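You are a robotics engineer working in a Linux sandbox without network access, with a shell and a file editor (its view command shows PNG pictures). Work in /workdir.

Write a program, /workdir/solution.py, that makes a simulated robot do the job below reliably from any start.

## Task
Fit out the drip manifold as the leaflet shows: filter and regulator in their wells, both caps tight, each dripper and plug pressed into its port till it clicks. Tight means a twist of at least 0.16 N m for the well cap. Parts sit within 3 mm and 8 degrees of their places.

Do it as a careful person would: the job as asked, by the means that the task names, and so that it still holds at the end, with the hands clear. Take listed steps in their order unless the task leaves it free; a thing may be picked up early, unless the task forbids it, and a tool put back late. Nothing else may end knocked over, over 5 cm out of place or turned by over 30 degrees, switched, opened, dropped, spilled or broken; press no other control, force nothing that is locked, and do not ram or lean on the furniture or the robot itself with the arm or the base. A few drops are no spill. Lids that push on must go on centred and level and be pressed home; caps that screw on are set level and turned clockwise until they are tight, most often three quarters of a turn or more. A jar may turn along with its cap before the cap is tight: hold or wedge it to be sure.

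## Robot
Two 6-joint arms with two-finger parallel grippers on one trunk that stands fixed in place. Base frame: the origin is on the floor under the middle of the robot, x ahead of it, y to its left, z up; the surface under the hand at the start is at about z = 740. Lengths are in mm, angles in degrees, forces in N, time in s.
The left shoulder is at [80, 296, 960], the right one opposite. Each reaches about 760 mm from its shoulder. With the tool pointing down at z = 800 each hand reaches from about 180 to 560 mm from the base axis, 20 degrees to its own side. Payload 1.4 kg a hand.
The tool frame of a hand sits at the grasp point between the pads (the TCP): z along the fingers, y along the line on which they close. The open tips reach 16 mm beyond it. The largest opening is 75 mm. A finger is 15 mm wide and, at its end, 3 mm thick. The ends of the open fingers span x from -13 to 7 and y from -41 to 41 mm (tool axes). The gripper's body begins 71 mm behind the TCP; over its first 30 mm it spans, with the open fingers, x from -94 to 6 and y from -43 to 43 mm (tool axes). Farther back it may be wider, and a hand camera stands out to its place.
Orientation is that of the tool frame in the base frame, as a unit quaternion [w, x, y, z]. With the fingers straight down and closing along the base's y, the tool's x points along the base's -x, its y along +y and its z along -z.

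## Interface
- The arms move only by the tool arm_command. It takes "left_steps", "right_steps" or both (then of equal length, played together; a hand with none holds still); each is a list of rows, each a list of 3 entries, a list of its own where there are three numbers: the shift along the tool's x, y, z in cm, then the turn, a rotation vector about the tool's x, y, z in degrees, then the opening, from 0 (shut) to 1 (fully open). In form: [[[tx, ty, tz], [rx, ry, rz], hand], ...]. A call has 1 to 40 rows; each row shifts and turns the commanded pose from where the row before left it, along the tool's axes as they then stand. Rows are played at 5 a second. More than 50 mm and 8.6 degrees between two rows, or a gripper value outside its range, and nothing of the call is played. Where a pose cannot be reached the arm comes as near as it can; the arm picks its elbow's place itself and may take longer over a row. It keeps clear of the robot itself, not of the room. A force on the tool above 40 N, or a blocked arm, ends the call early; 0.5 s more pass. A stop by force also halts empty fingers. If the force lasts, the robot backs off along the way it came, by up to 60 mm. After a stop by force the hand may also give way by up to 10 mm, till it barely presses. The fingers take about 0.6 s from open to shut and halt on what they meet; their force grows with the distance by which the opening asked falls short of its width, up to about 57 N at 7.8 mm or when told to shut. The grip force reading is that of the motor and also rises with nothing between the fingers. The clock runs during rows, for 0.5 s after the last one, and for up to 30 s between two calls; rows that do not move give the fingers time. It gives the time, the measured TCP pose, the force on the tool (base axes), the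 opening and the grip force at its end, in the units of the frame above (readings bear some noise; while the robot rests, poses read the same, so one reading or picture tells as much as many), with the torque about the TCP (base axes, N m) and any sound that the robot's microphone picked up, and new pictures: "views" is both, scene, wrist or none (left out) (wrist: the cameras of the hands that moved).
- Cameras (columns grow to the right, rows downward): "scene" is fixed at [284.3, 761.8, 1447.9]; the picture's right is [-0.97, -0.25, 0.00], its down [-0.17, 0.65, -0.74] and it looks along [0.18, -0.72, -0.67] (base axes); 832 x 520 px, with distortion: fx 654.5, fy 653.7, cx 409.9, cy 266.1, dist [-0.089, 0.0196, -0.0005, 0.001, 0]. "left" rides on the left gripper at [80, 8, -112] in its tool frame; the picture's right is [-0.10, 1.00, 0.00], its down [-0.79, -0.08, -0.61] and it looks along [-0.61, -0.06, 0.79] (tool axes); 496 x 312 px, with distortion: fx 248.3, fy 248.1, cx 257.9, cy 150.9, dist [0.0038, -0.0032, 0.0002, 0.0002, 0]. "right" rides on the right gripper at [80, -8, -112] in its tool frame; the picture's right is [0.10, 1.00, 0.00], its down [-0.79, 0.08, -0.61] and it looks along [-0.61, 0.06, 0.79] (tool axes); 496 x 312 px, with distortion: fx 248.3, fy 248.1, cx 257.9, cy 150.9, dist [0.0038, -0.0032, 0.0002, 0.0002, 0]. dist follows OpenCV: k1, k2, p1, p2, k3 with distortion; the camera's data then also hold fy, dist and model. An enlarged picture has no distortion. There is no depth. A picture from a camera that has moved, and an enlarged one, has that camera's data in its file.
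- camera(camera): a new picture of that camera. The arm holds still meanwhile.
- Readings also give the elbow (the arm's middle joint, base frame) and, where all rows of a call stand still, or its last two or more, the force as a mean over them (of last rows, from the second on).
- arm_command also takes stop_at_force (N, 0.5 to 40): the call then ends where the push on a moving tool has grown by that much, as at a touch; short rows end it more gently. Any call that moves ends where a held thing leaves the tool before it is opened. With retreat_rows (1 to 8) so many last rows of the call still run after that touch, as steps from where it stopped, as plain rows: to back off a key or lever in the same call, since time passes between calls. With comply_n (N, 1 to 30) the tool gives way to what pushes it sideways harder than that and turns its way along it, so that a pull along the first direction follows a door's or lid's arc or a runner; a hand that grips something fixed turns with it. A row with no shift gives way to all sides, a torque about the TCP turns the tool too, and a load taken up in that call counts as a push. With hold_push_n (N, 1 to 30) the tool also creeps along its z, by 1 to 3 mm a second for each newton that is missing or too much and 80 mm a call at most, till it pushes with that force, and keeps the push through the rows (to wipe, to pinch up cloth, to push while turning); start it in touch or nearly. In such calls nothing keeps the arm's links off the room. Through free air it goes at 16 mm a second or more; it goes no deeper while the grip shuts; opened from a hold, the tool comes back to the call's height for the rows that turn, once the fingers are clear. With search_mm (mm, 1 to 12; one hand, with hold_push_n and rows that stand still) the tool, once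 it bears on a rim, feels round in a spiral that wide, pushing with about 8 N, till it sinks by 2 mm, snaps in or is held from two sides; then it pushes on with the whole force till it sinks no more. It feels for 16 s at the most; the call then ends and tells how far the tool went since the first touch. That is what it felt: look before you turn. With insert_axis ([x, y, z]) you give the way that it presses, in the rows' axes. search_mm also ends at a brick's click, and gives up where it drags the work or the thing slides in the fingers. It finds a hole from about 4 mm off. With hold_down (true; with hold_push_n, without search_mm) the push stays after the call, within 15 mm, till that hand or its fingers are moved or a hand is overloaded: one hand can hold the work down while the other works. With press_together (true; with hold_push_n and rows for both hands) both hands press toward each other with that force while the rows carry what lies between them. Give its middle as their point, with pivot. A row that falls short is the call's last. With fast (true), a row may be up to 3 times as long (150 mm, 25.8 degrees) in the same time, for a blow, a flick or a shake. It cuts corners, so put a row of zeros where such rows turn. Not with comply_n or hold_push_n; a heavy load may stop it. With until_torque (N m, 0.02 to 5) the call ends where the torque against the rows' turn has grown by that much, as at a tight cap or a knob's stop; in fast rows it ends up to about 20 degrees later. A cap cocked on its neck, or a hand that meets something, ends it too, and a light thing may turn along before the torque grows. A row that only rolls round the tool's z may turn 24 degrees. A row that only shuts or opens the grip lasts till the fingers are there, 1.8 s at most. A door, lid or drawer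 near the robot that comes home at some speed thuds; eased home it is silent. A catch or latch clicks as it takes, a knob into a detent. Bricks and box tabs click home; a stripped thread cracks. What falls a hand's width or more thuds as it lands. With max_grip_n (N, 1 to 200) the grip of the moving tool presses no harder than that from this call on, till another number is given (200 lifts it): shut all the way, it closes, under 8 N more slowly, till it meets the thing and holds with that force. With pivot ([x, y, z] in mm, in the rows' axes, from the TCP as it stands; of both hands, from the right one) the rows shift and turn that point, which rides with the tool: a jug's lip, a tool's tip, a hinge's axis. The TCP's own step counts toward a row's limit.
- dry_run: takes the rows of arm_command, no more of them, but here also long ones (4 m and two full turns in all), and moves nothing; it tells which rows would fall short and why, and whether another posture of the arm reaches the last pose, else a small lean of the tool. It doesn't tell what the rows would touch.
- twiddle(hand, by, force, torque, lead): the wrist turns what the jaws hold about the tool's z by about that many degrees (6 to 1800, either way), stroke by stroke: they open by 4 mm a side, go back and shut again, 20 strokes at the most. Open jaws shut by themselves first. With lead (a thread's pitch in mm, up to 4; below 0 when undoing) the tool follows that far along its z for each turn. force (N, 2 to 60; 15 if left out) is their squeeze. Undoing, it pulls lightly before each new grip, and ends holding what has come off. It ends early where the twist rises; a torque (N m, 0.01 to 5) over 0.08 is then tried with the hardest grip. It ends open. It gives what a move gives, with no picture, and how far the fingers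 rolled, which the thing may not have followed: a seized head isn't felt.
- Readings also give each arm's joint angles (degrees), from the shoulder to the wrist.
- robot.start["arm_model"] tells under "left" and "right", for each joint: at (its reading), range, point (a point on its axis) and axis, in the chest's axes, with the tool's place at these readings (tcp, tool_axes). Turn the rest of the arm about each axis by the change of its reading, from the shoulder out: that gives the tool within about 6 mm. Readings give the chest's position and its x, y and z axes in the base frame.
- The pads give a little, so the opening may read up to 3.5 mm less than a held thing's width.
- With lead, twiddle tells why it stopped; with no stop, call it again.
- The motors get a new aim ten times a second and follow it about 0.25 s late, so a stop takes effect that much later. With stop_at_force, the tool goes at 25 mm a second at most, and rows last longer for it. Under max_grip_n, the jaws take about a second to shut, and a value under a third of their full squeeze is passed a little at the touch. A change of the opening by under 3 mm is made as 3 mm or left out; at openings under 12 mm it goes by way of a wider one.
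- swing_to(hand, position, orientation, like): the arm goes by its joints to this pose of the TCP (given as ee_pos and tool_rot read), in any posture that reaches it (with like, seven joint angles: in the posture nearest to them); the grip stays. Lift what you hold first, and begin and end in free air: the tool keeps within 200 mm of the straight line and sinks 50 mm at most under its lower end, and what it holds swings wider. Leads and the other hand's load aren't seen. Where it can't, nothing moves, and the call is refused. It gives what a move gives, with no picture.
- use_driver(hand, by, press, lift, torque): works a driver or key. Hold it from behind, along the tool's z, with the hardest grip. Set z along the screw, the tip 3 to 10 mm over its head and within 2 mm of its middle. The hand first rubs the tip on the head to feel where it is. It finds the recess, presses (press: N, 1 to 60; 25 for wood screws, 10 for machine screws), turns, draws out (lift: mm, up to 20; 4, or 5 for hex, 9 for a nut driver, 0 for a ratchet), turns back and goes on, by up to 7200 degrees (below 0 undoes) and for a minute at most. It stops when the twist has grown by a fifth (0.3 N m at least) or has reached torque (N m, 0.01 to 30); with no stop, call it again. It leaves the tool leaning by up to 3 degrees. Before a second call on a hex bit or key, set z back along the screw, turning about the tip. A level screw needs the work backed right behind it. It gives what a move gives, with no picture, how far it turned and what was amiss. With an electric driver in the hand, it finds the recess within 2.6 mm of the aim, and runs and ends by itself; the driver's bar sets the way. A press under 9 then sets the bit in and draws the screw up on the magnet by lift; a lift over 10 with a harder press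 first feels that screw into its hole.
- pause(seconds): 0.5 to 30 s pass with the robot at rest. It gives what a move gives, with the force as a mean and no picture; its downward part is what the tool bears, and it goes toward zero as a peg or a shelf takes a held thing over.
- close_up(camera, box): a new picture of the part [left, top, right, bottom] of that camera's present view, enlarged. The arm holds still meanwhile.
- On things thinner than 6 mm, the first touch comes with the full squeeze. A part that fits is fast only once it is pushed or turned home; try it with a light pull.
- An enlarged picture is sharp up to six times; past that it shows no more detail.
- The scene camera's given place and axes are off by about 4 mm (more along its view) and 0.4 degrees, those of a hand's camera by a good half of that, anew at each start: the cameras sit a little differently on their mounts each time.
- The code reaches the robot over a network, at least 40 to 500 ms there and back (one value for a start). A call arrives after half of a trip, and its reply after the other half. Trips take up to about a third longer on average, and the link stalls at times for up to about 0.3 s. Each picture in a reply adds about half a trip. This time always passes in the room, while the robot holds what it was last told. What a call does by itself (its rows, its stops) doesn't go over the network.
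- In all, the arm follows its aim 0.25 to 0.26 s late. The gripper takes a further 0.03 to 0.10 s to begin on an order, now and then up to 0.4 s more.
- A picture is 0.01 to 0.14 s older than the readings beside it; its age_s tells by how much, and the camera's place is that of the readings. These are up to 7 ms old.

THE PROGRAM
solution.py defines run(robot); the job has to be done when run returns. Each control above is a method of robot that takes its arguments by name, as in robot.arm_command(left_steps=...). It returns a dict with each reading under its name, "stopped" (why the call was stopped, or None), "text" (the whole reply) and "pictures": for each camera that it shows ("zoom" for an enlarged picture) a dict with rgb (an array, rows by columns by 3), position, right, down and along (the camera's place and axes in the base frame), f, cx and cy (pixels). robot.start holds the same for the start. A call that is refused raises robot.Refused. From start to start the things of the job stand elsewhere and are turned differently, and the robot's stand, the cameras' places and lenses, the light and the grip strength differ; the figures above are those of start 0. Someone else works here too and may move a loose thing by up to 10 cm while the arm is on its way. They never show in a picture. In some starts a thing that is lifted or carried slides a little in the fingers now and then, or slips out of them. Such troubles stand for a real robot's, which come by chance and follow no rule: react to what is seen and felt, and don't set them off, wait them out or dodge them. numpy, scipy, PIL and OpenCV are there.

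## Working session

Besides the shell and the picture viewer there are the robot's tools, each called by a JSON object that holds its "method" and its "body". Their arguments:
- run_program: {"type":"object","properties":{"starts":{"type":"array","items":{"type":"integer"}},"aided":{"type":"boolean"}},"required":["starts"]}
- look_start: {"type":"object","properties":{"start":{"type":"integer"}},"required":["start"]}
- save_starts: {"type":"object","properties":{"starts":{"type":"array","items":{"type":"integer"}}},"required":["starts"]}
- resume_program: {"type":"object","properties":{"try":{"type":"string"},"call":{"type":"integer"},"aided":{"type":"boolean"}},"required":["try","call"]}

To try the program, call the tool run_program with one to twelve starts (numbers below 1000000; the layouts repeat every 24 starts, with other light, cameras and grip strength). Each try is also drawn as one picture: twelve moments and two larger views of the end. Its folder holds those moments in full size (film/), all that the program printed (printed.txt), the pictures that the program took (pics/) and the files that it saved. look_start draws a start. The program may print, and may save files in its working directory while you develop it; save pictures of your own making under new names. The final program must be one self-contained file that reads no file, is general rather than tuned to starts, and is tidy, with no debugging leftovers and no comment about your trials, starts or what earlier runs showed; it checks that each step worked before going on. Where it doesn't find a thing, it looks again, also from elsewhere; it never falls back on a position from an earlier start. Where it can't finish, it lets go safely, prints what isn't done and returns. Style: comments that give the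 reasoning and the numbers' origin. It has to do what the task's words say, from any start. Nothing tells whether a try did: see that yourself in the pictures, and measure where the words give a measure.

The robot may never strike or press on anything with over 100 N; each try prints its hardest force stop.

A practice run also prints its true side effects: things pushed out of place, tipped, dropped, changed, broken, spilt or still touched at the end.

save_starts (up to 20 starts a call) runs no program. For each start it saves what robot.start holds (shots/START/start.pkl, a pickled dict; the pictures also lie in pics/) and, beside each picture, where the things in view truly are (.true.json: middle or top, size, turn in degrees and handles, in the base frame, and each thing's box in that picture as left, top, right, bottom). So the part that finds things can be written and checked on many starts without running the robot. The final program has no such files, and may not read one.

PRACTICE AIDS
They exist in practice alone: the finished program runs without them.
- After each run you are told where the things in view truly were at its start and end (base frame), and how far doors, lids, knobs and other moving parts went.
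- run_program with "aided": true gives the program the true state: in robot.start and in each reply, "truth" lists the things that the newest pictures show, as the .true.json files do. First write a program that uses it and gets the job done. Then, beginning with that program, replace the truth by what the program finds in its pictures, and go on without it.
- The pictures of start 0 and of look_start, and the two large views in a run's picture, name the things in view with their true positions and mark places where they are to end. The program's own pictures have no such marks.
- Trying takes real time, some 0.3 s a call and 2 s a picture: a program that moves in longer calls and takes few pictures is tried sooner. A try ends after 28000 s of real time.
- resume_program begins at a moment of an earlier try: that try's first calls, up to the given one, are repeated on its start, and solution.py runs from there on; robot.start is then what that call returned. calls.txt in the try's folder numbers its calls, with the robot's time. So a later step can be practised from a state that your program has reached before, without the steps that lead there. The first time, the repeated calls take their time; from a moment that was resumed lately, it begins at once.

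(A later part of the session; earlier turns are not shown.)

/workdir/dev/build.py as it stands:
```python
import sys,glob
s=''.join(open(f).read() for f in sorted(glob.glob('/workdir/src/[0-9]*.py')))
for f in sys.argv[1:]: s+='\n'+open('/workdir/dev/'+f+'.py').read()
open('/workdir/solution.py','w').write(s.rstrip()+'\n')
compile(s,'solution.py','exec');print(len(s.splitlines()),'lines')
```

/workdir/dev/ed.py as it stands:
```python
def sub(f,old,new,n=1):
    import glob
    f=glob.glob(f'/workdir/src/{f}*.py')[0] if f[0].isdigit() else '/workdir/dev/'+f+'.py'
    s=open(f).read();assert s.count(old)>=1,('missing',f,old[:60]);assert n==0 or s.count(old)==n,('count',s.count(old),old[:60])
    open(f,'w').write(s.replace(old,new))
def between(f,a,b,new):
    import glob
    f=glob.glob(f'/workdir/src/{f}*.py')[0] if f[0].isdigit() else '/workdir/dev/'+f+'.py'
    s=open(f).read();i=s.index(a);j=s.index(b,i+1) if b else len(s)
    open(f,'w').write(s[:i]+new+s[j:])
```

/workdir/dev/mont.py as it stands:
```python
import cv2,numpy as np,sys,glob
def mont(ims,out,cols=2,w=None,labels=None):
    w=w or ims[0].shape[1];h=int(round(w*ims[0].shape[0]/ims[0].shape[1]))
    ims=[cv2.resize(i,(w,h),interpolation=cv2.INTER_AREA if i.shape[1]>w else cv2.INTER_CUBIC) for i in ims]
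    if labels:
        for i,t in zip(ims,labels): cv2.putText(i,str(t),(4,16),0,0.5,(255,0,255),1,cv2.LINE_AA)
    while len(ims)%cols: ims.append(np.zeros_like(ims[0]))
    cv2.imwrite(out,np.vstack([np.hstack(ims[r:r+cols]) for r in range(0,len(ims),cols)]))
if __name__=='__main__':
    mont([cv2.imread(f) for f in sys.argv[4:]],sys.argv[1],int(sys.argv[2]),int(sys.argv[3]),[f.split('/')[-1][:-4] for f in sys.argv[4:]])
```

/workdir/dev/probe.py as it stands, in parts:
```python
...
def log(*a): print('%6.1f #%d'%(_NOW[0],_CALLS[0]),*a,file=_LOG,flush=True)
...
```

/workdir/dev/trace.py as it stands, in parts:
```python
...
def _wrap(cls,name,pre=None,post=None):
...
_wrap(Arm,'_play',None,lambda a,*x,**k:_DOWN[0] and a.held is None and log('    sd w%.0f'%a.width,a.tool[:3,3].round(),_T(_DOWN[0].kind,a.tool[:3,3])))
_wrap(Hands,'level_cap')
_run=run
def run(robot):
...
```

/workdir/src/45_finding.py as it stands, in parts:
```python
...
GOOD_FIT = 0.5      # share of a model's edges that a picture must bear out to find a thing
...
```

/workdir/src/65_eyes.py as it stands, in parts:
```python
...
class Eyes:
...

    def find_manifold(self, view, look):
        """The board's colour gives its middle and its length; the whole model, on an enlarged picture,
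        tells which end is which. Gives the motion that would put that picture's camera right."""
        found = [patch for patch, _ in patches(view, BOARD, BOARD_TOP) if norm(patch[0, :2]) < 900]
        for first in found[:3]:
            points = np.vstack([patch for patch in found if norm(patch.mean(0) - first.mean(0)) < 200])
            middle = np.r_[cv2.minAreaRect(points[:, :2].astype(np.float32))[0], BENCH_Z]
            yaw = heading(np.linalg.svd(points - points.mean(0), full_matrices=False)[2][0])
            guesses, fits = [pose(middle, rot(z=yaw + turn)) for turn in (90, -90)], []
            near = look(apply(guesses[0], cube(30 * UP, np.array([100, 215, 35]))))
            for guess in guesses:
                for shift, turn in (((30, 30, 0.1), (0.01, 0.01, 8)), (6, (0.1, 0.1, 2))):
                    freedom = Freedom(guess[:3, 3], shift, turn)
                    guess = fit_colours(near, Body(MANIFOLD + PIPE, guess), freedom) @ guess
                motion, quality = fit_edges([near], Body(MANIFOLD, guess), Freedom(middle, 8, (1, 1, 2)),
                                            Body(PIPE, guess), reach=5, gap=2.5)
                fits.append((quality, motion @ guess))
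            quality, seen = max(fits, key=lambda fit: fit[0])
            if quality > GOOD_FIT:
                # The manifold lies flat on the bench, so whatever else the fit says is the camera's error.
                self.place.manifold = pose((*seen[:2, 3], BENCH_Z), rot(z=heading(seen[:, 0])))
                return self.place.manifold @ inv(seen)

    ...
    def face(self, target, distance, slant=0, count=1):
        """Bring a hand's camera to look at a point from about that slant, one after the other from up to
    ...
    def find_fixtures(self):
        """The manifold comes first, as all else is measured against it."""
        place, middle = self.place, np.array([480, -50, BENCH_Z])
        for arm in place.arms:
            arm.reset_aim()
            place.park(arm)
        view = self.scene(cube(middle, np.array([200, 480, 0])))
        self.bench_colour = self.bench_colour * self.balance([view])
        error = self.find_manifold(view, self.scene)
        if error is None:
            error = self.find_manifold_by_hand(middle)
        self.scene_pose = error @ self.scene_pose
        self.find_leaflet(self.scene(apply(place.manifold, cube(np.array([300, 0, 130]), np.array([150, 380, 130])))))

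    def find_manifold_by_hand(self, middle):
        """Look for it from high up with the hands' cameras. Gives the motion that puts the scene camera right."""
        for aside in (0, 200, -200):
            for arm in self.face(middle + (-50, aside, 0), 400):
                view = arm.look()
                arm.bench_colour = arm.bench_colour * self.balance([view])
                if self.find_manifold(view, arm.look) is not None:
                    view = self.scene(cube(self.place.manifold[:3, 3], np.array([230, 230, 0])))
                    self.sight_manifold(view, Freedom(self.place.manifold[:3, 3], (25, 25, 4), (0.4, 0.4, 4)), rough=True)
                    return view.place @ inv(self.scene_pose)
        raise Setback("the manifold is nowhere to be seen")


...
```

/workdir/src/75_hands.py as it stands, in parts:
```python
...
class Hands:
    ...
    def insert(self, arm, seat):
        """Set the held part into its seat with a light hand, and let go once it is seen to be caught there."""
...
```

```bash
cd /workdir; cat > /tmp/e.py <<'EOF'
import sys;sys.path.insert(0,'dev')
from ed import *
sub('65','''    def find_manifold(self, view, look):
        """The board's colour gives its middle and its length; the whole model, on an enlarged picture,
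        tells which end is which. Gives the motion that would put that picture's camera right."""''',
'''    def find_manifold(self, view, look, tilt):
        """The board's colour gives its middle and its length; the whole model, on an enlarged picture, tells
        which end is which. Gives the motion that would put the camera right, which may be off by that tilt."""''')
sub('65','(((30, 30, 0.1), (0.01, 0.01, 8)), (6, (0.1, 0.1, 2)))','(((30, 30, 3 * tilt), (tilt, tilt, 8)), (6, (tilt, tilt, 2)))')
sub('65','''            if quality > GOOD_FIT:
                # The manifold lies flat''','''            # The ports look the same from both ends and have half of the edges, so clearly more must fit.
            if quality > 0.62:
                # The manifold lies flat''')
sub('65','self.find_manifold(view, self.scene)','self.find_manifold(view, self.scene, 0.1)')
sub('65','self.find_manifold(view, arm.look)','self.find_manifold(view, arm.look, 3)')
sub('65','''        for aside in (0, 200, -200):
            for arm in self.face(middle + (-50, aside, 0), 400):''','''        for aside in (0, -200, 200):
            for arm in self.face(middle + (-50, aside, 0), 400, count=2):''')
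sub('trace',"_wrap(Hands,'level_cap')","_wrap(Hands,'level_cap')\n_wrap(Eyes,'find_manifold',lambda *a:_Q.__setitem__(0,0),lambda *a:log('MANIFOLD q %.2f'%_Q[0]))")
EOF
python /tmp/e.py; python dev/build.py x0 probe trace
```

```text
2306 lines
```

{"method": "run_program", "body": {"starts": [82,94,100,86,87,88,89,91,92,95,83,81], "aided": true}}

```text
start 82: the program ran to its end; ended at 1900 s after 948 calls; force stops 0; side effects: none; picture: runs/029_start82/film.png
truly, at the start (base frame, mm): mesh filter middle [460.0, 329.0, 767.0], turned -145.0 degrees; pressure regulator middle [558.0, 104.0, 767.0], turned 67.0 degrees; well cap middle [434.0, 143.0, 756.0], turned -75.0 degrees; well cap middle [574.0, -75.0, 756.0], turned -176.0 degrees; red dripper middle [610.0, -302.0, 751.0], turned -80.0 degrees; blue dripper middle [327.0, -239.0, 751.0], turned 150.0 degrees; blanking plug middle [383.0, -181.0, 749.0], turned 132.0 degrees; green dripper middle [436.0, -495.0, 751.0], turned 122.0 degrees; green dripper middle [331.0, -174.0, 751.0], turned -20.0 degrees; blanking plug middle [718.0, -312.0, 749.0], turned -19.0 degrees; red dripper middle [358.0, -412.0, 751.0], turned -169.0 degrees; blue dripper middle [385.0, -493.0, 751.0], turned -1.0 degrees; dripper block middle [490.0, -380.0, 749.0], turned -90.0 degrees
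truly, at the end (base frame, mm): mesh filter middle [481.0, 18.0, 793.0], turned -137.0 degrees; pressure regulator middle [480.0, -55.0, 793.0], turned 37.0 degrees; well cap middle [480.0, 18.0, 810.0], turned -40.0 degrees; well cap middle [480.0, -55.0, 810.0], turned -123.0 degrees; red dripper middle [506.0, -208.0, 796.0], turned 145.0 degrees; blue dripper middle [506.0, -252.0, 796.0], turned -95.0 degrees; blanking plug middle [454.0, -208.0, 793.0], turned -170.0 degrees; green dripper middle [454.0, -252.0, 796.0], turned -108.0 degrees; green dripper middle [506.0, -120.0, 796.0], turned -168.0 degrees; blanking plug middle [506.0, -164.0, 793.0], turned -168.0 degrees; red dripper middle [454.0, -120.0, 796.0], turned 149.0 degrees; blue dripper middle [454.0, -164.0, 796.0], turned -120.0 degrees
Trying again: the plug lies otherwise than it seemed
Trying again: the plug lies otherwise than it seemed
Trying again: the plug lies otherwise than it seemed
All parts are fitted.

start 94: the program ran to its end; ended at 1196 s after 691 calls; force stops 0; side effects: none; picture: runs/029_start94/film.png
truly, at the start (base frame, mm): mesh filter middle [466.0, -49.0, 767.0], turned 162.0 degrees; pressure regulator middle [427.0, -80.0, 767.0], turned -102.0 degrees; well cap middle [539.0, -179.0, 756.0], turned -3.0 degrees; well cap middle [726.0, -253.0, 756.0], turned 57.0 degrees; red dripper middle [117.0, -594.0, 751.0], turned -21.0 degrees; blue dripper middle [246.0, -448.0, 751.0], turned -30.0 degrees; blanking plug middle [233.0, -315.0, 749.0], turned 69.0 degrees; green dripper middle [304.0, -655.0, 751.0], turned 168.0 degrees; blanking plug middle [500.0, -469.0, 749.0], turned 49.0 degrees; red dripper middle [432.0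, -446.0, 751.0], turned -76.0 degrees; blue dripper middle [412.0, -501.0, 751.0], turned -167.0 degrees; dripper block middle [219.0, -544.0, 749.0], turned -135.0 degrees
truly, at the end (base frame, mm): mesh filter middle [493.0, -257.0, 793.0], turned 162.0 degrees; pressure regulator middle [441.0, -307.0, 793.0], turned -173.0 degrees; well cap middle [494.0, -256.0, 810.0], turned -41.0 degrees; well cap middle [442.0, -308.0, 810.0], turned -11.0 degrees; red dripper middle [378.0, -335.0, 796.0], turned 138.0 degrees; blue dripper middle [246.0, -448.0, 751.0], turned -30.0 degrees; blanking plug middle [233.0, -315.0, 749.0], turned 69.0 degrees; green dripper middle [284.0, -429.0, 796.0], turned -136.0 degrees; blanking plug middle [500.0, -469.0, 749.0], turned 49.0 degrees; red dripper middle [352.0, -434.0, 796.0], turned -140.0 degrees; blue dripper middle [412.0, -501.0, 751.0], turned -167.0 degrees; dripper block middle [219.0, -544.0, 749.0], turned -135.0 degrees
Trying again: a green dripper isn't where it was
Trying again: the right arm stopped: out of reach
Trying again: a green dripper isn't where it was
Trying again: a green dripper isn't where it was
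Trying again: a green dripper isn't where it was
Trying again: a green dripper isn't where it was
Trying again: the right arm stopped: out of reach
Giving up: a green dripper isn't where it was
Not fitted: green dripper, blue dripper, blue dripper, plug, plug

start 100: the program ran to its end; ended at 1719 s after 894 calls; force stops 0; side effects: none; picture: runs/029_start100/film.png
truly, at the start (base frame, mm): mesh filter middle [522.0, -43.0, 767.0], turned 45.0 degrees; pressure regulator middle [648.0, -52.0, 767.0], turned -112.0 degrees; well cap middle [570.0, -386.0, 756.0], turned -83.0 degrees; well cap middle [409.0, -190.0, 756.0], turned -104.0 degrees; red dripper middle [320.0, -625.0, 751.0], turned -175.0 degrees; blue dripper middle [146.0, -519.0, 751.0], turned -122.0 degrees; blanking plug middle [313.0, -186.0, 749.0], turned -142.0 degrees; green dripper middle [212.0, -633.0, 751.0], turned 114.0 degrees; green dripper middle [232.0, -328.0, 751.0], turned -62.0 degrees; blanking plug middle [459.0, -467.0, 749.0], turned 137.0 degrees; red dripper middle [399.0, -587.0, 751.0], turned 110.0 degrees; blue dripper middle [328.0, -471.0, 751.0], turned 114.0 degrees; dripper block middle [255.0, -509.0, 749.0], turned -135.0 degrees
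truly, at the end (base frame, mm): mesh filter middle [529.0, -221.0, 793.0], turned 10.0 degrees; well cap middle [529.0, -221.0, 810.0], turned -114.0 degrees; well cap middle [477.0, -272.0, 810.0], turned -82.0 degrees; red dripper middle [387.0, -399.0, 796.0], turned -134.0 degrees; blue dripper middle [356.0, -430.0, 796.0], turned -139.0 degrees; blanking plug middle [351.0, -362.0, 793.0], turned 49.0 degrees; green dripper middle [320.0, -393.0, 796.0], turned -119.0 degrees; green dripper middle [450.0, -337.0, 796.0], turned 136.0 degrees; blanking plug middle [419.0, -368.0, 793.0], turned -104.0 degrees; red dripper middle [413.0, -300.0, 796.0], turned 120.0 degrees; blue dripper middle [382.0, -331.0, 796.0], turned -140.0 degrees; dripper block middle [255.0, -509.0, 749.0], turned -135.0 degrees
Trying again: a plug isn't where it was
All parts are fitted.

start 86: the program ran to its end; ended at 1787 s after 974 calls; force stops 0; side effects: none; picture: runs/029_start86/film.png
truly, at the start (base frame, mm): mesh filter middle [525.0, 295.0, 767.0], turned 143.0 degrees; pressure regulator middle [506.0, 350.0, 767.0], turned 157.0 degrees; well cap middle [343.0, 178.0, 756.0], turned 144.0 degrees; well cap middle [516.0, 489.0, 756.0], turned -14.0 degrees; red dripper middle [636.0, -177.0, 751.0], turned -122.0 degrees; blue dripper middle [328.0, 92.0, 751.0], turned 45.0 degrees; blanking plug middle [311.0, 35.0, 749.0], turned 126.0 degrees; green dripper middle [624.0, 95.0, 751.0], turned 115.0 degrees; green dripper middle [381.0, -99.0, 751.0], turned -146.0 degrees; blanking plug middle [625.0, -58.0, 749.0], turned -75.0 degrees; red dripper middle [408.0, -277.0, 751.0], turned 157.0 degrees; blue dripper middle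 [656.0, 21.0, 751.0], turned -29.0 degrees; dripper block middle [490.0, -180.0, 749.0], turned -90.0 degrees
truly, at the end (base frame, mm): mesh filter middle [481.0, 218.0, 794.0], turned 132.0 degrees; pressure regulator middle [480.0, 145.0, 793.0], turned 124.0 degrees; well cap middle [480.0, 218.0, 810.0], turned 86.0 degrees; well cap middle [480.0, 145.0, 810.0], turned -36.0 degrees; red dripper middle [506.0, -8.0, 796.0], turned -66.0 degrees; blue dripper middle [454.0, 36.0, 796.0], turned -158.0 degrees; blanking plug middle [454.0, -8.0, 793.0], turned -176.0 degrees; green dripper middle [506.0, 80.0, 796.0], turned -170.0 degrees; green dripper middle [454.0, -52.0, 796.0], turned -158.0 degrees; blanking plug middle [506.0, 36.0, 793.0], turned -121.0 degrees; red dripper middle [454.0, 80.0, 796.0], turned 157.0 degrees; blue dripper middle [506.0, -52.0, 796.0], turned -167.0 degrees
Trying again: the left arm stopped: stopped in row 3 (left hand): the held thing left the tool; the commanded pose is now the measured one
All parts are fitted.

start 87: the program ran to its end; ended at 1850 s after 1019 calls; force stops 0; side effects: none; picture: runs/029_start87/film.png
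truly, at the start (base frame, mm): mesh filter middle [337.0, 170.0, 767.0], turned 69.0 degrees; pressure regulator middle [535.0, 201.0, 767.0], turned -141.0 degrees; well cap middle [425.0, 292.0, 756.0], turned -71.0 degrees; well cap middle [520.0, 360.0, 756.0], turned -113.0 degrees; red dripper middle [392.0, -87.0, 751.0], turned 156.0 degrees; blanking plug middle [620.0, -419.0, 749.0], turned 96.0 degrees; green dripper middle [367.0, -251.0, 751.0], turned 74.0 degrees; green dripper middle [365.0, -170.0, 751.0], turned 156.0 degrees; blanking plug middle [531.0, -385.0, 749.0], turned 63.0 degrees; red dripper middle [361.0, -329.0, 751.0], turned 73.0 degrees; blue dripper middle [436.0, -356.0, 751.0], turned -35.0 degrees; dripper block middle [490.0, -280.0, 749.0], turned -90.0 degrees
truly, at the end (base frame, mm): mesh filter middle [479.0, 118.0, 793.0], turned 151.0 degrees; well cap middle [480.0, 45.0, 810.0], turned -83.0 degrees; well cap middle [480.0, 118.0, 810.0], turned -145.0 degrees; red dripper middle [506.0, -108.0, 796.0], turned -143.0 degrees; blue dripper middle [506.0, -152.0, 796.0], turned 141.0 degrees; blanking plug middle [454.0, -108.0, 793.0], turned 154.0 degrees; green dripper middle [506.0, -20.0, 796.0], turned -161.0 degrees; green dripper middle [454.0, -152.0, 796.0], turned -82.0 degrees; blanking plug middle [506.0, -64.0, 793.0], turned -166.0 degrees; red dripper middle [454.0, -20.0, 796.0], turned 165.0 degrees; blue dripper middle [454.0, -64.0, 796.0], turned 176.0 degrees
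Trying again: a cap isn't where it was
All parts are fitted.

start 88: the program ran to its end; ended at 1851 s after 1007 calls; force stops 0; side effects: none; picture: runs/029_start88/film.png
truly, at the start (base frame, mm): mesh filter middle [333.0, 154.0, 767.0], turned 35.0 degrees; pressure regulator middle [641.0, 285.0, 767.0], turned -45.0 degrees; well cap middle [380.0, 279.0, 756.0], turned 113.0 degrees; well cap middle [420.0, 490.0, 756.0], turned 45.0 degrees; red dripper middle [652.0, -190.0, 751.0], turned -5.0 degrees; blue dripper middle [328.0, -141.0, 751.0], turned 108.0 degrees; blanking plug middle [299.0, 0.0, 749.0], turned -136.0 degrees; green dripper middle [581.0, -71.0, 751.0], turned -41.0 degrees; green dripper middle [525.0, -319.0, 751.0], turned 19.0 degrees; blanking plug middle [656.0, -103.0, 749.0], turned 121.0 degrees; red dripper middle [364.0, -237.0, 751.0], turned -129.0 degrees; blue dripper middle [341.0, -297.0, 751.0], turned -89.0 degrees; dripper block middle [490.0, -230.0, 749.0], turned -90.0 degrees
truly, at the end (base frame, mm): mesh filter middle [480.0, 168.0, 793.0], turned -26.0 degrees; pressure regulator middle [480.0, 95.0, 793.0], turned -105.0 degrees; well cap middle [480.0, 95.0, 810.0], turned 18.0 degrees; well cap middle [480.0, 168.0, 810.0], turned -42.0 degrees; red dripper middle [506.0, -58.0, 796.0], turned 180.0 degrees; blue dripper middle [454.0, -14.0, 796.0], turned -177.0 degrees; blanking plug middle [454.0, -58.0, 793.0], turned 131.0 degrees; green dripper middle [506.0, 30.0, 796.0], turned -162.0 degrees; green dripper middle [454.0, -102.0, 796.0], turned 149.0 degrees; blanking plug middle [506.0, -14.0, 793.0], turned 157.0 degrees; red dripper middle [454.0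, 30.0, 796.0], turned 148.0 degrees; blue dripper middle [506.0, -102.0, 796.0], turned 164.0 degrees
All parts are fitted.

start 89: the program ran to its end; ended at 1971 s after 964 calls; force stops 0; side effects: none; picture: runs/029_start89/film.png
truly, at the start (base frame, mm): mesh filter middle [309.0, 148.0, 767.0], turned -45.0 degrees; pressure regulator middle [369.0, 228.0, 767.0], turned -50.0 degrees; well cap middle [483.0, 372.0, 756.0], turned -44.0 degrees; well cap middle [245.0, 225.0, 756.0], turned -93.0 degrees; red dripper middle [571.0, -105.0, 751.0], turned 94.0 degrees; blue dripper middle [345.0, 17.0, 751.0], turned 71.0 degrees; blanking plug middle [296.0, -20.0, 749.0], turned -100.0 degrees; green dripper middle [557.0, -143.0, 751.0], turned -95.0 degrees; green dripper middle [613.0, -271.0, 751.0], turned -42.0 degrees; blanking plug middle [659.0, -56.0, 749.0], turned 113.0 degrees; red dripper middle [346.0, -271.0, 751.0], turned -133.0 degrees; blue dripper middle [380.0, -90.0, 751.0], turned 153.0 degrees; dripper block middle [490.0, -230.0, 749.0], turned -90.0 degrees
truly, at the end (base frame, mm): mesh filter middle [481.0, 168.0, 793.0], turned 44.0 degrees; pressure regulator middle [480.0, 95.0, 793.0], turned -3.0 degrees; well cap middle [480.0, 168.0, 810.0], turned -164.0 degrees; well cap middle [480.0, 95.0, 810.0], turned -133.0 degrees; red dripper middle [506.0, -58.0, 796.0], turned 121.0 degrees; blue dripper middle [506.0, -102.0, 796.0], turned -180.0 degrees; blanking plug middle [454.0, -58.0, 793.0], turned -164.0 degrees; green dripper middle [454.0, -102.0, 796.0], turned -69.0 degrees; green dripper middle [506.0, 30.0, 796.0], turned -166.0 degrees; blanking plug middle [506.0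, -14.0, 793.0], turned -148.0 degrees; red dripper middle [454.0, 30.0, 796.0], turned 158.0 degrees; blue dripper middle [454.0, -14.0, 796.0], turned -100.0 degrees
All parts are fitted.

start 91: the program ran to its end; ended at 1820 s after 937 calls; force stops 0; side effects: none; picture: runs/029_start91/film.png
truly, at the start (base frame, mm): mesh filter middle [385.0, 342.0, 767.0], turned 68.0 degrees; pressure regulator middle [486.0, 478.0, 767.0], turned -178.0 degrees; well cap middle [598.0, 220.0, 756.0], turned 73.0 degrees; well cap middle [339.0, 173.0, 756.0], turned -113.0 degrees; red dripper middle [347.0, 65.0, 751.0], turned -127.0 degrees; blue dripper middle [417.0, -349.0, 751.0], turned -160.0 degrees; blanking plug middle [618.0, -69.0, 749.0], turned -153.0 degrees; green dripper middle [648.0, 58.0, 751.0], turned -88.0 degrees; green dripper middle [586.0, -175.0, 751.0], turned 82.0 degrees; blanking plug middle [369.0, -57.0, 749.0], turned 34.0 degrees; red dripper middle [390.0, -105.0, 751.0], turned -113.0 degrees; blue dripper middle [351.0, -315.0, 751.0], turned -101.0 degrees; dripper block middle [490.0, -230.0, 749.0], turned -90.0 degrees
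truly, at the end (base frame, mm): mesh filter middle [479.0, 168.0, 794.0], turned -22.0 degrees; pressure regulator middle [479.0, 95.0, 793.0], turned 141.0 degrees; well cap middle [480.0, 95.0, 810.0], turned 21.0 degrees; well cap middle [480.0, 168.0, 810.0], turned -151.0 degrees; red dripper middle [506.0, -58.0, 796.0], turned 117.0 degrees; blue dripper middle [454.0, -14.0, 796.0], turned 161.0 degrees; blanking plug middle [454.0, -58.0, 793.0], turned 155.0 degrees; green dripper middle [506.0, 30.0, 796.0], turned -149.0 degrees; green dripper middle [454.0, -102.0, 796.0], turned -116.0 degrees; blanking plug middle [506.0, -14.0, 793.0], turned 170.0 degrees; red dripper middle [454.0, 30.0, 796.0], turned -100.0 degrees; blue dripper middle [506.0, -102.0, 796.0], turned 171.0 degrees
Trying again: a plug isn't where it was
All parts are fitted.

start 92: the program ran to its end; ended at 2097 s after 1037 calls; force stops 0; side effects: none; picture: runs/029_start92/film.png
truly, at the start (base frame, mm): mesh filter middle [441.0, 356.0, 767.0], turned -12.0 degrees; pressure regulator middle [424.0, 215.0, 767.0], turned 92.0 degrees; well cap middle [577.0, 346.0, 756.0], turned 141.0 degrees; well cap middle [629.0, 128.0, 756.0], turned -67.0 degrees; red dripper middle [598.0, -16.0, 751.0], turned -31.0 degrees; blue dripper middle [618.0, -251.0, 751.0], turned 115.0 degrees; green dripper middle [627.0, -332.0, 751.0], turned 65.0 degrees; green dripper middle [337.0, -85.0, 751.0], turned 152.0 degrees; blanking plug middle [496.0, -372.0, 749.0], turned -116.0 degrees; red dripper middle [605.0, -124.0, 751.0], turned 126.0 degrees; blue dripper middle [341.0, -252.0, 751.0], turned -148.0 degrees; dripper block middle [490.0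, -280.0, 749.0], turned -90.0 degrees
truly, at the end (base frame, mm): mesh filter middle [480.0, 118.0, 794.0], turned 10.0 degrees; pressure regulator middle [479.0, 45.0, 793.0], turned 16.0 degrees; well cap middle [480.0, 45.0, 810.0], turned 80.0 degrees; well cap middle [480.0, 118.0, 810.0], turned -98.0 degrees; red dripper middle [454.0, -20.0, 796.0], turned -180.0 degrees; blue dripper middle [454.0, -64.0, 796.0], turned -177.0 degrees; blanking plug middle [454.0, -108.0, 793.0], turned 63.0 degrees; green dripper middle [454.0, -152.0, 796.0], turned 168.0 degrees; green dripper middle [506.0, -20.0, 796.0], turned 151.0 degrees; blanking plug middle [506.0, -64.0, 793.0], turned -176.0 degrees; red dripper middle [506.0, -108.0, 796.0], turned -74.0 degrees; blue dripper middle [506.0, -152.0, 796.0], turned -90.0 degrees
Trying again: a red dripper isn't where it was
Trying again: the plug sits badly in the fingers
All parts are fitted.

start 95: the program ran to its end; ended at 2195 s after 1066 calls; force stops 1, the hardest at 40 N; side effects: none; picture: runs/029_start95/film.png
truly, at the start (base frame, mm): mesh filter middle [430.0, 311.0, 767.0], turned -144.0 degrees; pressure regulator middle [317.0, 130.0, 767.0], turned 89.0 degrees; well cap middle [406.0, 504.0, 756.0], turned -112.0 degrees; well cap middle [778.0, 327.0, 756.0], turned 108.0 degrees; red dripper middle [627.0, -51.0, 751.0], turned 97.0 degrees; blue dripper middle [329.0, -122.0, 751.0], turned 119.0 degrees; blanking plug middle [456.0, -321.0, 749.0], turned -154.0 degrees; green dripper middle [627.0, -146.0, 751.0], turned -8.0 degrees; green dripper middle [597.0, 37.0, 751.0], turned 136.0 degrees; blanking plug middle [311.0, 27.0, 749.0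], turned 138.0 degrees; red dripper middle [591.0, 8.0, 751.0], turned -114.0 degrees; blue dripper middle [401.0, -286.0, 751.0], turned 142.0 degrees; dripper block middle [490.0, -180.0, 749.0], turned -90.0 degrees
truly, at the end (base frame, mm): mesh filter middle [479.0, 218.0, 793.0], turned 145.0 degrees; pressure regulator middle [480.0, 146.0, 793.0], turned 31.0 degrees; well cap middle [480.0, 218.0, 810.0], turned 157.0 degrees; well cap middle [480.0, 145.0, 810.0], turned 131.0 degrees; red dripper middle [454.0, 80.0, 796.0], turned -58.0 degrees; blue dripper middle [506.0, -52.0, 796.0], turned 179.0 degrees; blanking plug middle [506.0, 36.0, 793.0], turned 166.0 degrees; green dripper middle [454.0, -52.0, 796.0], turned 107.0 degrees; green dripper middle [506.0, 80.0, 796.0], turned 64.0 degrees; blanking plug middle [454.0, -8.0, 793.0], turned -175.0 degrees; red dripper middle [506.0, -8.0, 796.0], turned 16.0 degrees; blue dripper middle [454.0, 36.0, 796.0], turned 155.0 degrees
Trying again: a red dripper isn't in the fingers
Trying again: the right arm stopped: stopped in row 1 (right hand): the force on the tool passed its limit at 40 N (the readings are from after the stop); the commanded pose is now the measured one
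Trying again: a red dripper isn't where it was
Trying again: a green dripper isn't where it was
All parts are fitted.

start 83: the program ran to its end; ended at 2016 s after 992 calls; force stops 0; side effects: none; picture: runs/029_start83/film.png
truly, at the start (base frame, mm): mesh filter middle [292.0, 189.0, 767.0], turned -56.0 degrees; pressure regulator middle [386.0, 361.0, 767.0], turned 44.0 degrees; well cap middle [588.0, 564.0, 756.0], turned -17.0 degrees; well cap middle [619.0, 287.0, 756.0], turned -78.0 degrees; red dripper middle [571.0, 158.0, 751.0], turned -92.0 degrees; blue dripper middle [388.0, 190.0, 751.0], turned 121.0 degrees; blanking plug middle [727.0, -70.0, 749.0], turned -59.0 degrees; green dripper middle [630.0, 167.0, 751.0], turned -132.0 degrees; green dripper middle [496.0, -8.0, 751.0], turned 31.0 degrees; blanking plug middle [337.0, 115.0, 749.0], turned 116.0 degrees; red dripper middle [379.0, -176.0, 751.0], turned -64.0 degrees; blue dripper middle [653.0, -62.0, 751.0], turned 67.0 degrees; dripper block middle [490.0, -80.0, 749.0], turned -90.0 degrees
truly, at the end (base frame, mm): mesh filter middle [480.0, 318.0, 794.0], turned 168.0 degrees; pressure regulator middle [480.0, 245.0, 793.0], turned -41.0 degrees; well cap middle [480.0, 245.0, 810.0], turned -97.0 degrees; well cap middle [480.0, 318.0, 810.0], turned -86.0 degrees; red dripper middle [454.0, 180.0, 796.0], turned -121.0 degrees; blue dripper middle [454.0, 136.0, 796.0], turned -132.0 degrees; blanking plug middle [506.0, 136.0, 793.0], turned 53.0 degrees; green dripper middle [454.0, 48.0, 796.0], turned -144.0 degrees; green dripper middle [506.0, 180.0, 796.0], turned 175.0 degrees; blanking plug middle [454.0, 92.0, 793.0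], turned -173.0 degrees; red dripper middle [506.0, 92.0, 796.0], turned -142.0 degrees; blue dripper middle [506.0, 48.0, 796.0], turned -153.0 degrees
Trying again: a plug isn't where it was
Trying again: the left arm stopped: stopped in row 1 (left hand): the held thing left the tool; the commanded pose is now the measured one
All parts are fitted.

start 81: the program ran to its end; ended at 1769 s after 985 calls; force stops 0; side effects: none; picture: runs/029_start81/film.png
truly, at the start (base frame, mm): mesh filter middle [458.0, 96.0, 767.0], turned -158.0 degrees; pressure regulator middle [597.0, 53.0, 767.0], turned -54.0 degrees; well cap middle [371.0, 236.0, 756.0], turned 51.0 degrees; well cap middle [454.0, 313.0, 756.0], turned -3.0 degrees; red dripper middle [642.0, -225.0, 751.0], turned 144.0 degrees; blue dripper middle [613.0, -176.0, 751.0], turned -55.0 degrees; blanking plug middle [364.0, -204.0, 749.0], turned 18.0 degrees; green dripper middle [613.0, -131.0, 751.0], turned -126.0 degrees; green dripper middle [609.0, -328.0, 751.0], turned -77.0 degrees; blanking plug middle [373.0, -492.0, 749.0], turned 25.0 degrees; red dripper middle [548.0, -461.0, 751.0], turned -25.0 degrees; blue dripper middle [519.0, -300.0, 751.0], turned 29.0 degrees; dripper block middle [490.0, -380.0, 749.0], turned -90.0 degrees
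truly, at the end (base frame, mm): mesh filter middle [481.0, 17.0, 793.0], turned -130.0 degrees; pressure regulator middle [479.0, -55.0, 793.0], turned -77.0 degrees; well cap middle [480.0, -55.0, 810.0], turned -50.0 degrees; well cap middle [480.0, 18.0, 810.0], turned 10.0 degrees; red dripper middle [454.0, -120.0, 796.0], turned 140.0 degrees; blue dripper middle [506.0, -252.0, 796.0], turned 161.0 degrees; blanking plug middle [454.0, -208.0, 793.0], turned -147.0 degrees; green dripper middle [506.0, -120.0, 796.0], turned -166.0 degrees; green dripper middle [454.0, -252.0, 796.0], turned -139.0 degrees; blanking plug middle [506.0, -164.0, 793.0], turned 160.0 degrees; red dripper middle [506.0, -208.0, 796.0], turned -7.0 degrees; blue dripper middle [454.0, -164.0, 796.0], turned -108.0 degrees
Trying again: a red dripper isn't where it was
All parts are fitted.
```

```bash
cd /workdir; grep -h MANIFOLD runs/029*/log.txt | awk '{printf $5" "}'; echo; grep -n "green\|SETB\|SET DOWN\|RAKE\|   <" runs/029_start94/log.txt | grep -v "push\|snap" | cut -c1-190 | head -40
```

```text
0.83 0.86 0.86 0.79 0.85 0.88 0.86 0.87 0.80 0.86 0.84 0.76 
8:  17.2 #15 rest green dripper q 0.83 at [ 308.1 -662.2  750.9] yaw 168 tilt 90.0 | TRUE err [ 4.1 -7.2 -0.1] yaw 168.0 tilt 90 o007
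27: 113.3 #50 BEARINGS missing ['green dripper'] M [ 411.81 -347.18] -44.6
30: 113.3 #50 SEEK ['green dripper']
31: 133.7 #60 rest green dripper q 0.77 at [  84.  -467.6  750.8] yaw 102 tilt 90.1 | TRUE err [  3.  -10.6  -0.2] yaw 102.0 tilt 90 o026
129: 906.1 #534 SET DOWN [ 288. -213.  751.]
163:1020.7 #607 PICK green dripper [ 308. -662.  751.] 0.63 right L45 sl0 g-45 sk0 open44 q[-66.  35. 122.  -7.  34. -45.]
164:1029.3 #609 rest green dripper q 0.91 at [ 308.7 -662.7  751. ] yaw 168 tilt 90.1 | TRUE err [ 4.7 -7.7  0. ] yaw 168.0 tilt 90 o090
167:1039.8 #616 INSERT green dripper [ 286. -437.] 0.89 right L-45 sl-0 gNone skNone open32 q[-66.  31. 133.  36.  40.  63.]
176:1066.8 #633 PRESS green dripper
178:1070.2 #635   sits True green dripper q 0.75 e 111 [-0.   0.2  0.8] tilt 0.5 TRUE [284.0, -428.0, 797.0] y-135 t0 o097
185:1090.0 #650   sits True green dripper q 0.80 e 118 [-0.1  0.1 -0.1] tilt 0.5 TRUE [284.0, -429.0, 796.0] y-136 t0 o099
186:1090.0 #650 PICK green dripper [  84. -468.  751.] 0.84 right L-5 sl0 g-95 sk0 open44 q[-83.  15. 148.  22.  -2.  -5.]
187:1100.3 #652 rest green dripper q 0.00 at [  86.4 -492.5  751. ] yaw 90 tilt 90.0 | TRUE err [-197.6  -63.5  -45. ] yaw -136.0 tilt 0 o100
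188:1100.3 #652 SETBACK in look_again : a green dripper isn't where it was
189:1103.2 #653 SEEK ['green dripper']
190:1106.4 #656 rest green dripper q 0.83 at [  84.7 -466.8  751. ] yaw 102 tilt 90.1 | TRUE err [ 3.7 -9.8 -0. ] yaw 102.0 tilt 90 o101
191:1106.4 #656 PICK green dripper [  85. -467.  751.] 0.85 right L-25 sl-0 g-115 sk0 open44 q[-82.  34. 130.  41.  -3.  -3.]
192:1115.1 #657    < arm_command  ["right hand out of reach, approached as far as the arm can: row 11 (row 11: the arm would meet the robot's body; short by 12.0 mm and 3.0 degrees)"]
193:1115.1 #657 SETBACK in _play : the right arm stopped: out of reach
194:1117.5 #660 PICK green dripper [  85. -467.  751.] 0.43 right L-15 sl-0 g-105 sk0 open44 q[-82.  25. 140.  31.  -2.  -3.]
195:1124.4 #662 rest green dripper q 0.25 at [  66.  -477.2  753.1] yaw -154 tilt 134.0 | TRUE err [-218.   -48.2  -42.9] yaw -136.0 tilt 0 o102
196:1124.4 #662 SETBACK in look_again : a green dripper isn't where it was
197:1127.2 #663 SEEK ['green dripper']
198:1129.6 #666 rest green dripper q 0.79 at [  84.2 -466.8  750.9] yaw 102 tilt 90.0 | TRUE err [ 3.2 -9.8 -0.1] yaw 102.0 tilt 90 o103
199:1129.6 #666 PICK green dripper [  84. -467.  751.] 0.41 right L-1 sl-6 g-95 sk30 open48 q[-85.  13. 149.  21.  -7.  24.]
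200:1140.1 #668 rest green dripper q 0.00 at [  82.1 -491.9  751. ] yaw 90 tilt 90.0 | TRUE err [-201.9  -62.9  -45. ] yaw -136.0 tilt 0 o104
201:1140.1 #668 SETBACK in look_again : a green dripper isn't where it was
202:1142.9 #669 SEEK ['green dripper']
203:1145.3 #672 rest green dripper q 0.78 at [  84.6 -467.5  751. ] yaw 102 tilt 90.0 | TRUE err [  3.6 -10.5   0. ] yaw 102.0 tilt 90 o105
204:1145.3 #672 PICK green dripper [  85. -467.  751.] 0.36 right L-16 sl-6 g-110 sk30 open48 q[-90.  27. 136.  35.  -2.  20.]
205:1154.3 #674 rest green dripper q 0.13 at [  81.6 -458.6  753.1] yaw -88 tilt 134.0 | TRUE err [ 0.6 -1.6  2.1] yaw 102.0 tilt 90 o106
206:1154.3 #674 SETBACK in look_again : a green dripper isn't where it was
207:1154.3 #674 SEEK ['green dripper']
208:1157.4 #677 rest green dripper q 0.80 at [  84.3 -466.8  750.9] yaw 102 tilt 90.0 | TRUE err [ 3.3 -9.8 -0.1] yaw 102.0 tilt 90 o107
209:1157.4 #677 PICK green dripper [  84. -467.  751.] 0.55 right L0 sl7 g-90 sk0 open44 q[-90.  11. 152.  19.   6. -11.]
210:1166.4 #679 rest green dripper q 0.00 at [  90.6 -486.2  751. ] yaw 105 tilt 90.0 | TRUE err [-193.4  -57.2  -45. ] yaw -136.0 tilt 0 o108
211:1166.4 #679 SETBACK in look_again : a green dripper isn't where it was
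212:1169.3 #680 SEEK ['green dripper']
213:1172.3 #683 rest green dripper q 0.83 at [  84.9 -467.4  750.8] yaw 102 tilt 90.1 | TRUE err [  3.9 -10.4  -0.2] yaw 102.0 tilt 90 o109
214:1172.3 #683 PICK green dripper [  85. -467.  751.] 0.47 right L-30 sl-0 g-120 sk0 open36 q[-82.  39. 125.  46.  -3.  -2.]
```

```bash
cd /workdir; grep -n -B4 "SETBACK" runs/029_start82/log.txt | cut -c1-170 | head -30; echo; grep -n -B14 -A6 "passed its limit" runs/029_start95/log.txt | cut -c1-190 | head -44
```

```text
276-1511.0 #794 sight True q 0.73 [ 0.52 -0.21  0.87] [ 0.06 -0.13 -0.03] o137
277-1511.0 #794   sits True blue dripper q 0.79 e 115 [-0.1  0.   0.1] tilt 0.3 TRUE [454.0, -164.0, 796.0] y-120 t0 o138
278-1511.0 #794 PICK plug [ 719. -300.  749.] 0.60 right L45 sl0 g-45 sk0 open40 q[  2.  74.  48.  16. -15.  15.]
279-1531.8 #796 rest plug q 0.46 at [ 706.1 -297.   745. ] yaw 154 tilt 90.1 | TRUE err [-11.9  15.   -4. ] yaw -19.0 tilt 90 o139
280:1531.8 #796 SETBACK in pick_up : the plug lies otherwise than it seemed
--
313-1680.9 #864 sight True q 0.87 [ 0.42 -0.17  0.76] [ 0.16 -0.18 -0.06] o152
314-1680.9 #864   sits True plug q 0.88 e 61 [-0.2 -0.3  0.9] tilt 0.9 TRUE [454.0, -208.0, 793.0] y-170 t0 o153
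315-1680.9 #864 RAKE plug [ 706. -297.  745.] 0.08 right [ -5.  78.  41.  32.   2. 116.] lean 30 [-70.   0.]
316-1696.6 #866 rest plug q 0.77 at [ 719.4 -296.7  748.4] yaw 162 tilt 90.0 | TRUE err [ 1.4 15.3 -0.6] yaw -19.0 tilt 90 o154
317:1696.6 #866 SETBACK in rake : the plug lies otherwise than it seemed
318-1696.6 #866 PICK plug [ 719. -297.  748.] 0.17 right L50 sl0 g-40 sk-15 open43 q[-0. 69. 62. -0. -3.  2.]
319-1716.3 #869 rest plug q 0.63 at [ 721.7 -298.   745.5] yaw 160 tilt 90.2 | TRUE err [ 3.7 14.  -3.5] yaw -19.0 tilt 90 o155
320:1716.3 #869 SETBACK in pick_up : the plug lies otherwise than it seemed

99- 713.4 #345   settle n 7 1.3 [-0.09 -0.48  0.75] [ 0.29 -0.4   2.5 ] lags [[-0.1, -1.8, -0.7, -0.2, -0.5, -0.6], [0.6, 1.2, 0.3, 0.9, 0.8, 1.4]]
100- 972.1 #497   drift left [ 2. -1.  7.]
101- 973.0 #499 sight True q 0.77 [-0.25 -0.38  0.98] [-0.18  0.09  0.05] o062
102- 973.0 #499   sits True cap q 0.80 e 122 [ 0.2 -0.1 -0.5] tilt 0.3 TRUE [480.0, 145.0, 810.0] y131 t0 o063
103- 973.0 #499   twists n 100 median 0.11 [0.1, 0.13, 0.11, 0.17, 0.27, 0.3, 0.34, 0.38, 0.35, 0.4, 0.5, 0.74]
104- 973.0 #499 PICK red dripper [626. -56. 751.] 0.35 right L45 sl-0 g135 sk-75 open53 q[23. 65. 65.  5. -1.  1.]
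105-1003.1 #502 rest red dripper q 0.82 at [625.3 -56.2 749.5] yaw 97 tilt 90.1 | TRUE err [-1.7 -5.2 -1.5] yaw 97.0 tilt 90 o064
106-1016.5 #508 SETBACK in check_hold : a red dripper isn't in the fingers
107-1017.6 #509 SEEK ['red dripper']
108-1020.9 #512 rest red dripper q 0.92 at [649.  -55.3 750.7] yaw 26 tilt 90.0 | TRUE err [ 1.  -3.3 -0.3] yaw -63.0 tilt 90 o065
109-1020.9 #512 PICK red dripper [649. -55. 751.] 0.37 right L40 sl0 g130 sk0 open44 q[22. 79. 35. 27.  3. -3.]
110-1039.8 #514 rest red dripper q 0.93 at [647.1 -61.8 753.3] yaw 26 tilt 90.0 | TRUE err [-0.9 -9.8  2.3] yaw -63.0 tilt 90 o066
111-1052.6 #522   settle n 7 2.0 [ 0.5  -0.41 -2.95] [-0.07 -0.36 -1.31] lags [[-0.4, -2.2, -0.6, -0.4, -0.7, -0.5], [0.6, 0.8, 0.5, 3.0, 0.3, 0.8]]
112-1064.0 #530   settle n 7 1.3 [-0.11 -0.09  0.47] [ 0.59 -0.5  -0.08] lags [[-0.4, -2.4, -0.8, -0.2, -0.5, -0.9], [0.5, 1.6, 1.6, 3.0, 0.3, 0.7]]
113:1066.0 #531    < arm_command stopped in row 1 (right hand): the force on the tool passed its limit at 40 N (the readings are from after the stop); the commanded pose is now the measured 
114:1066.0 #531 SETBACK in _play : the right arm stopped: stopped in row 1 (right hand): the force on the tool passed its limit at 40 N (the readings are from after the stop); the commanded 
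115-1067.4 #532    < arm_command  ['stops so far: 1, the hardest at 40 N']
116-1068.5 #533    < arm_command  ['stops so far: 1, the hardest at 40 N']
117-1069.4 #534    < arm_command  ['stops so far: 1, the hardest at 40 N']
118-1070.3 #535    < swing_to  ['stops so far: 1, the hardest at 40 N']
119-1070.3 #535 PICK red dripper [590.   4. 751.] 0.29 left L45 sl-0 g-45 sk45 open47 q[-22.  68.  58.  21. -31.  37.]
120-1093.5 #536    < arm_command  ['stops so far: 1, the hardest at 40 N']
```

```bash
cd /workdir; rm -f v/a.jpg; r=runs/029_start94; python dev/mont.py v/a.jpg 4 400 $r/o10[0-8]* runs/029_start82/o139* runs/029_start82/o15[4-7]* runs/029_start95/o06[46]*; sed -n 321,330p runs/029_start82/log.txt | cut -c1-170
```

```text
1716.3 #869 RAKE plug [ 722. -298.  746.] 0.08 right [-6. 79. 42. 20.  3. 86.] lean 40 [-70.   0.]
1735.1 #871 rest plug q 0.72 at [ 719.4 -297.1  748.4] yaw 162 tilt 89.8 | TRUE err [ 1.4 14.9 -0.6] yaw -19.0 tilt 90 o156
1748.5 #877 rest plug q 0.74 at [ 670.7 -279.8  748.9] yaw 99 tilt 90.1 | TRUE err [ 1.7 14.2 -0.1] yaw 9.0 tilt 90 o157
1748.5 #877 PICK plug [ 671. -280.  749.] 0.33 right L40 sl-0 g130 sk-60 open49 q[ -5.  70.  52.  28.  26. -36.]
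1763.3 #879 rest plug q 0.86 at [ 671.  -280.9  748. ] yaw 99 tilt 89.6 | TRUE err [ 2.  13.1 -1. ] yaw 9.0 tilt 90 o158
1777.2 #885   inhand True q 0.69 moved [-1.3  0.1 -0.4] 1.2 deg w 25.3 ERR [ 0.5  1.3 -0. ] 1 o159
1777.2 #885   picked w 25.3/26.8 F 21 vs plan [-2.59  0.04 -0.39] 1.7 deg
1777.2 #885 SET DOWN [331.  -6. 749.]
1795.5 #892     sd w65 [319. -10. 758.] TRUE [319.0, -9.0, 749.0] y56 t90
1797.7 #893     sd w65 [327.  -7. 805.] TRUE [319.0, -9.0, 749.0] y56 t90
```

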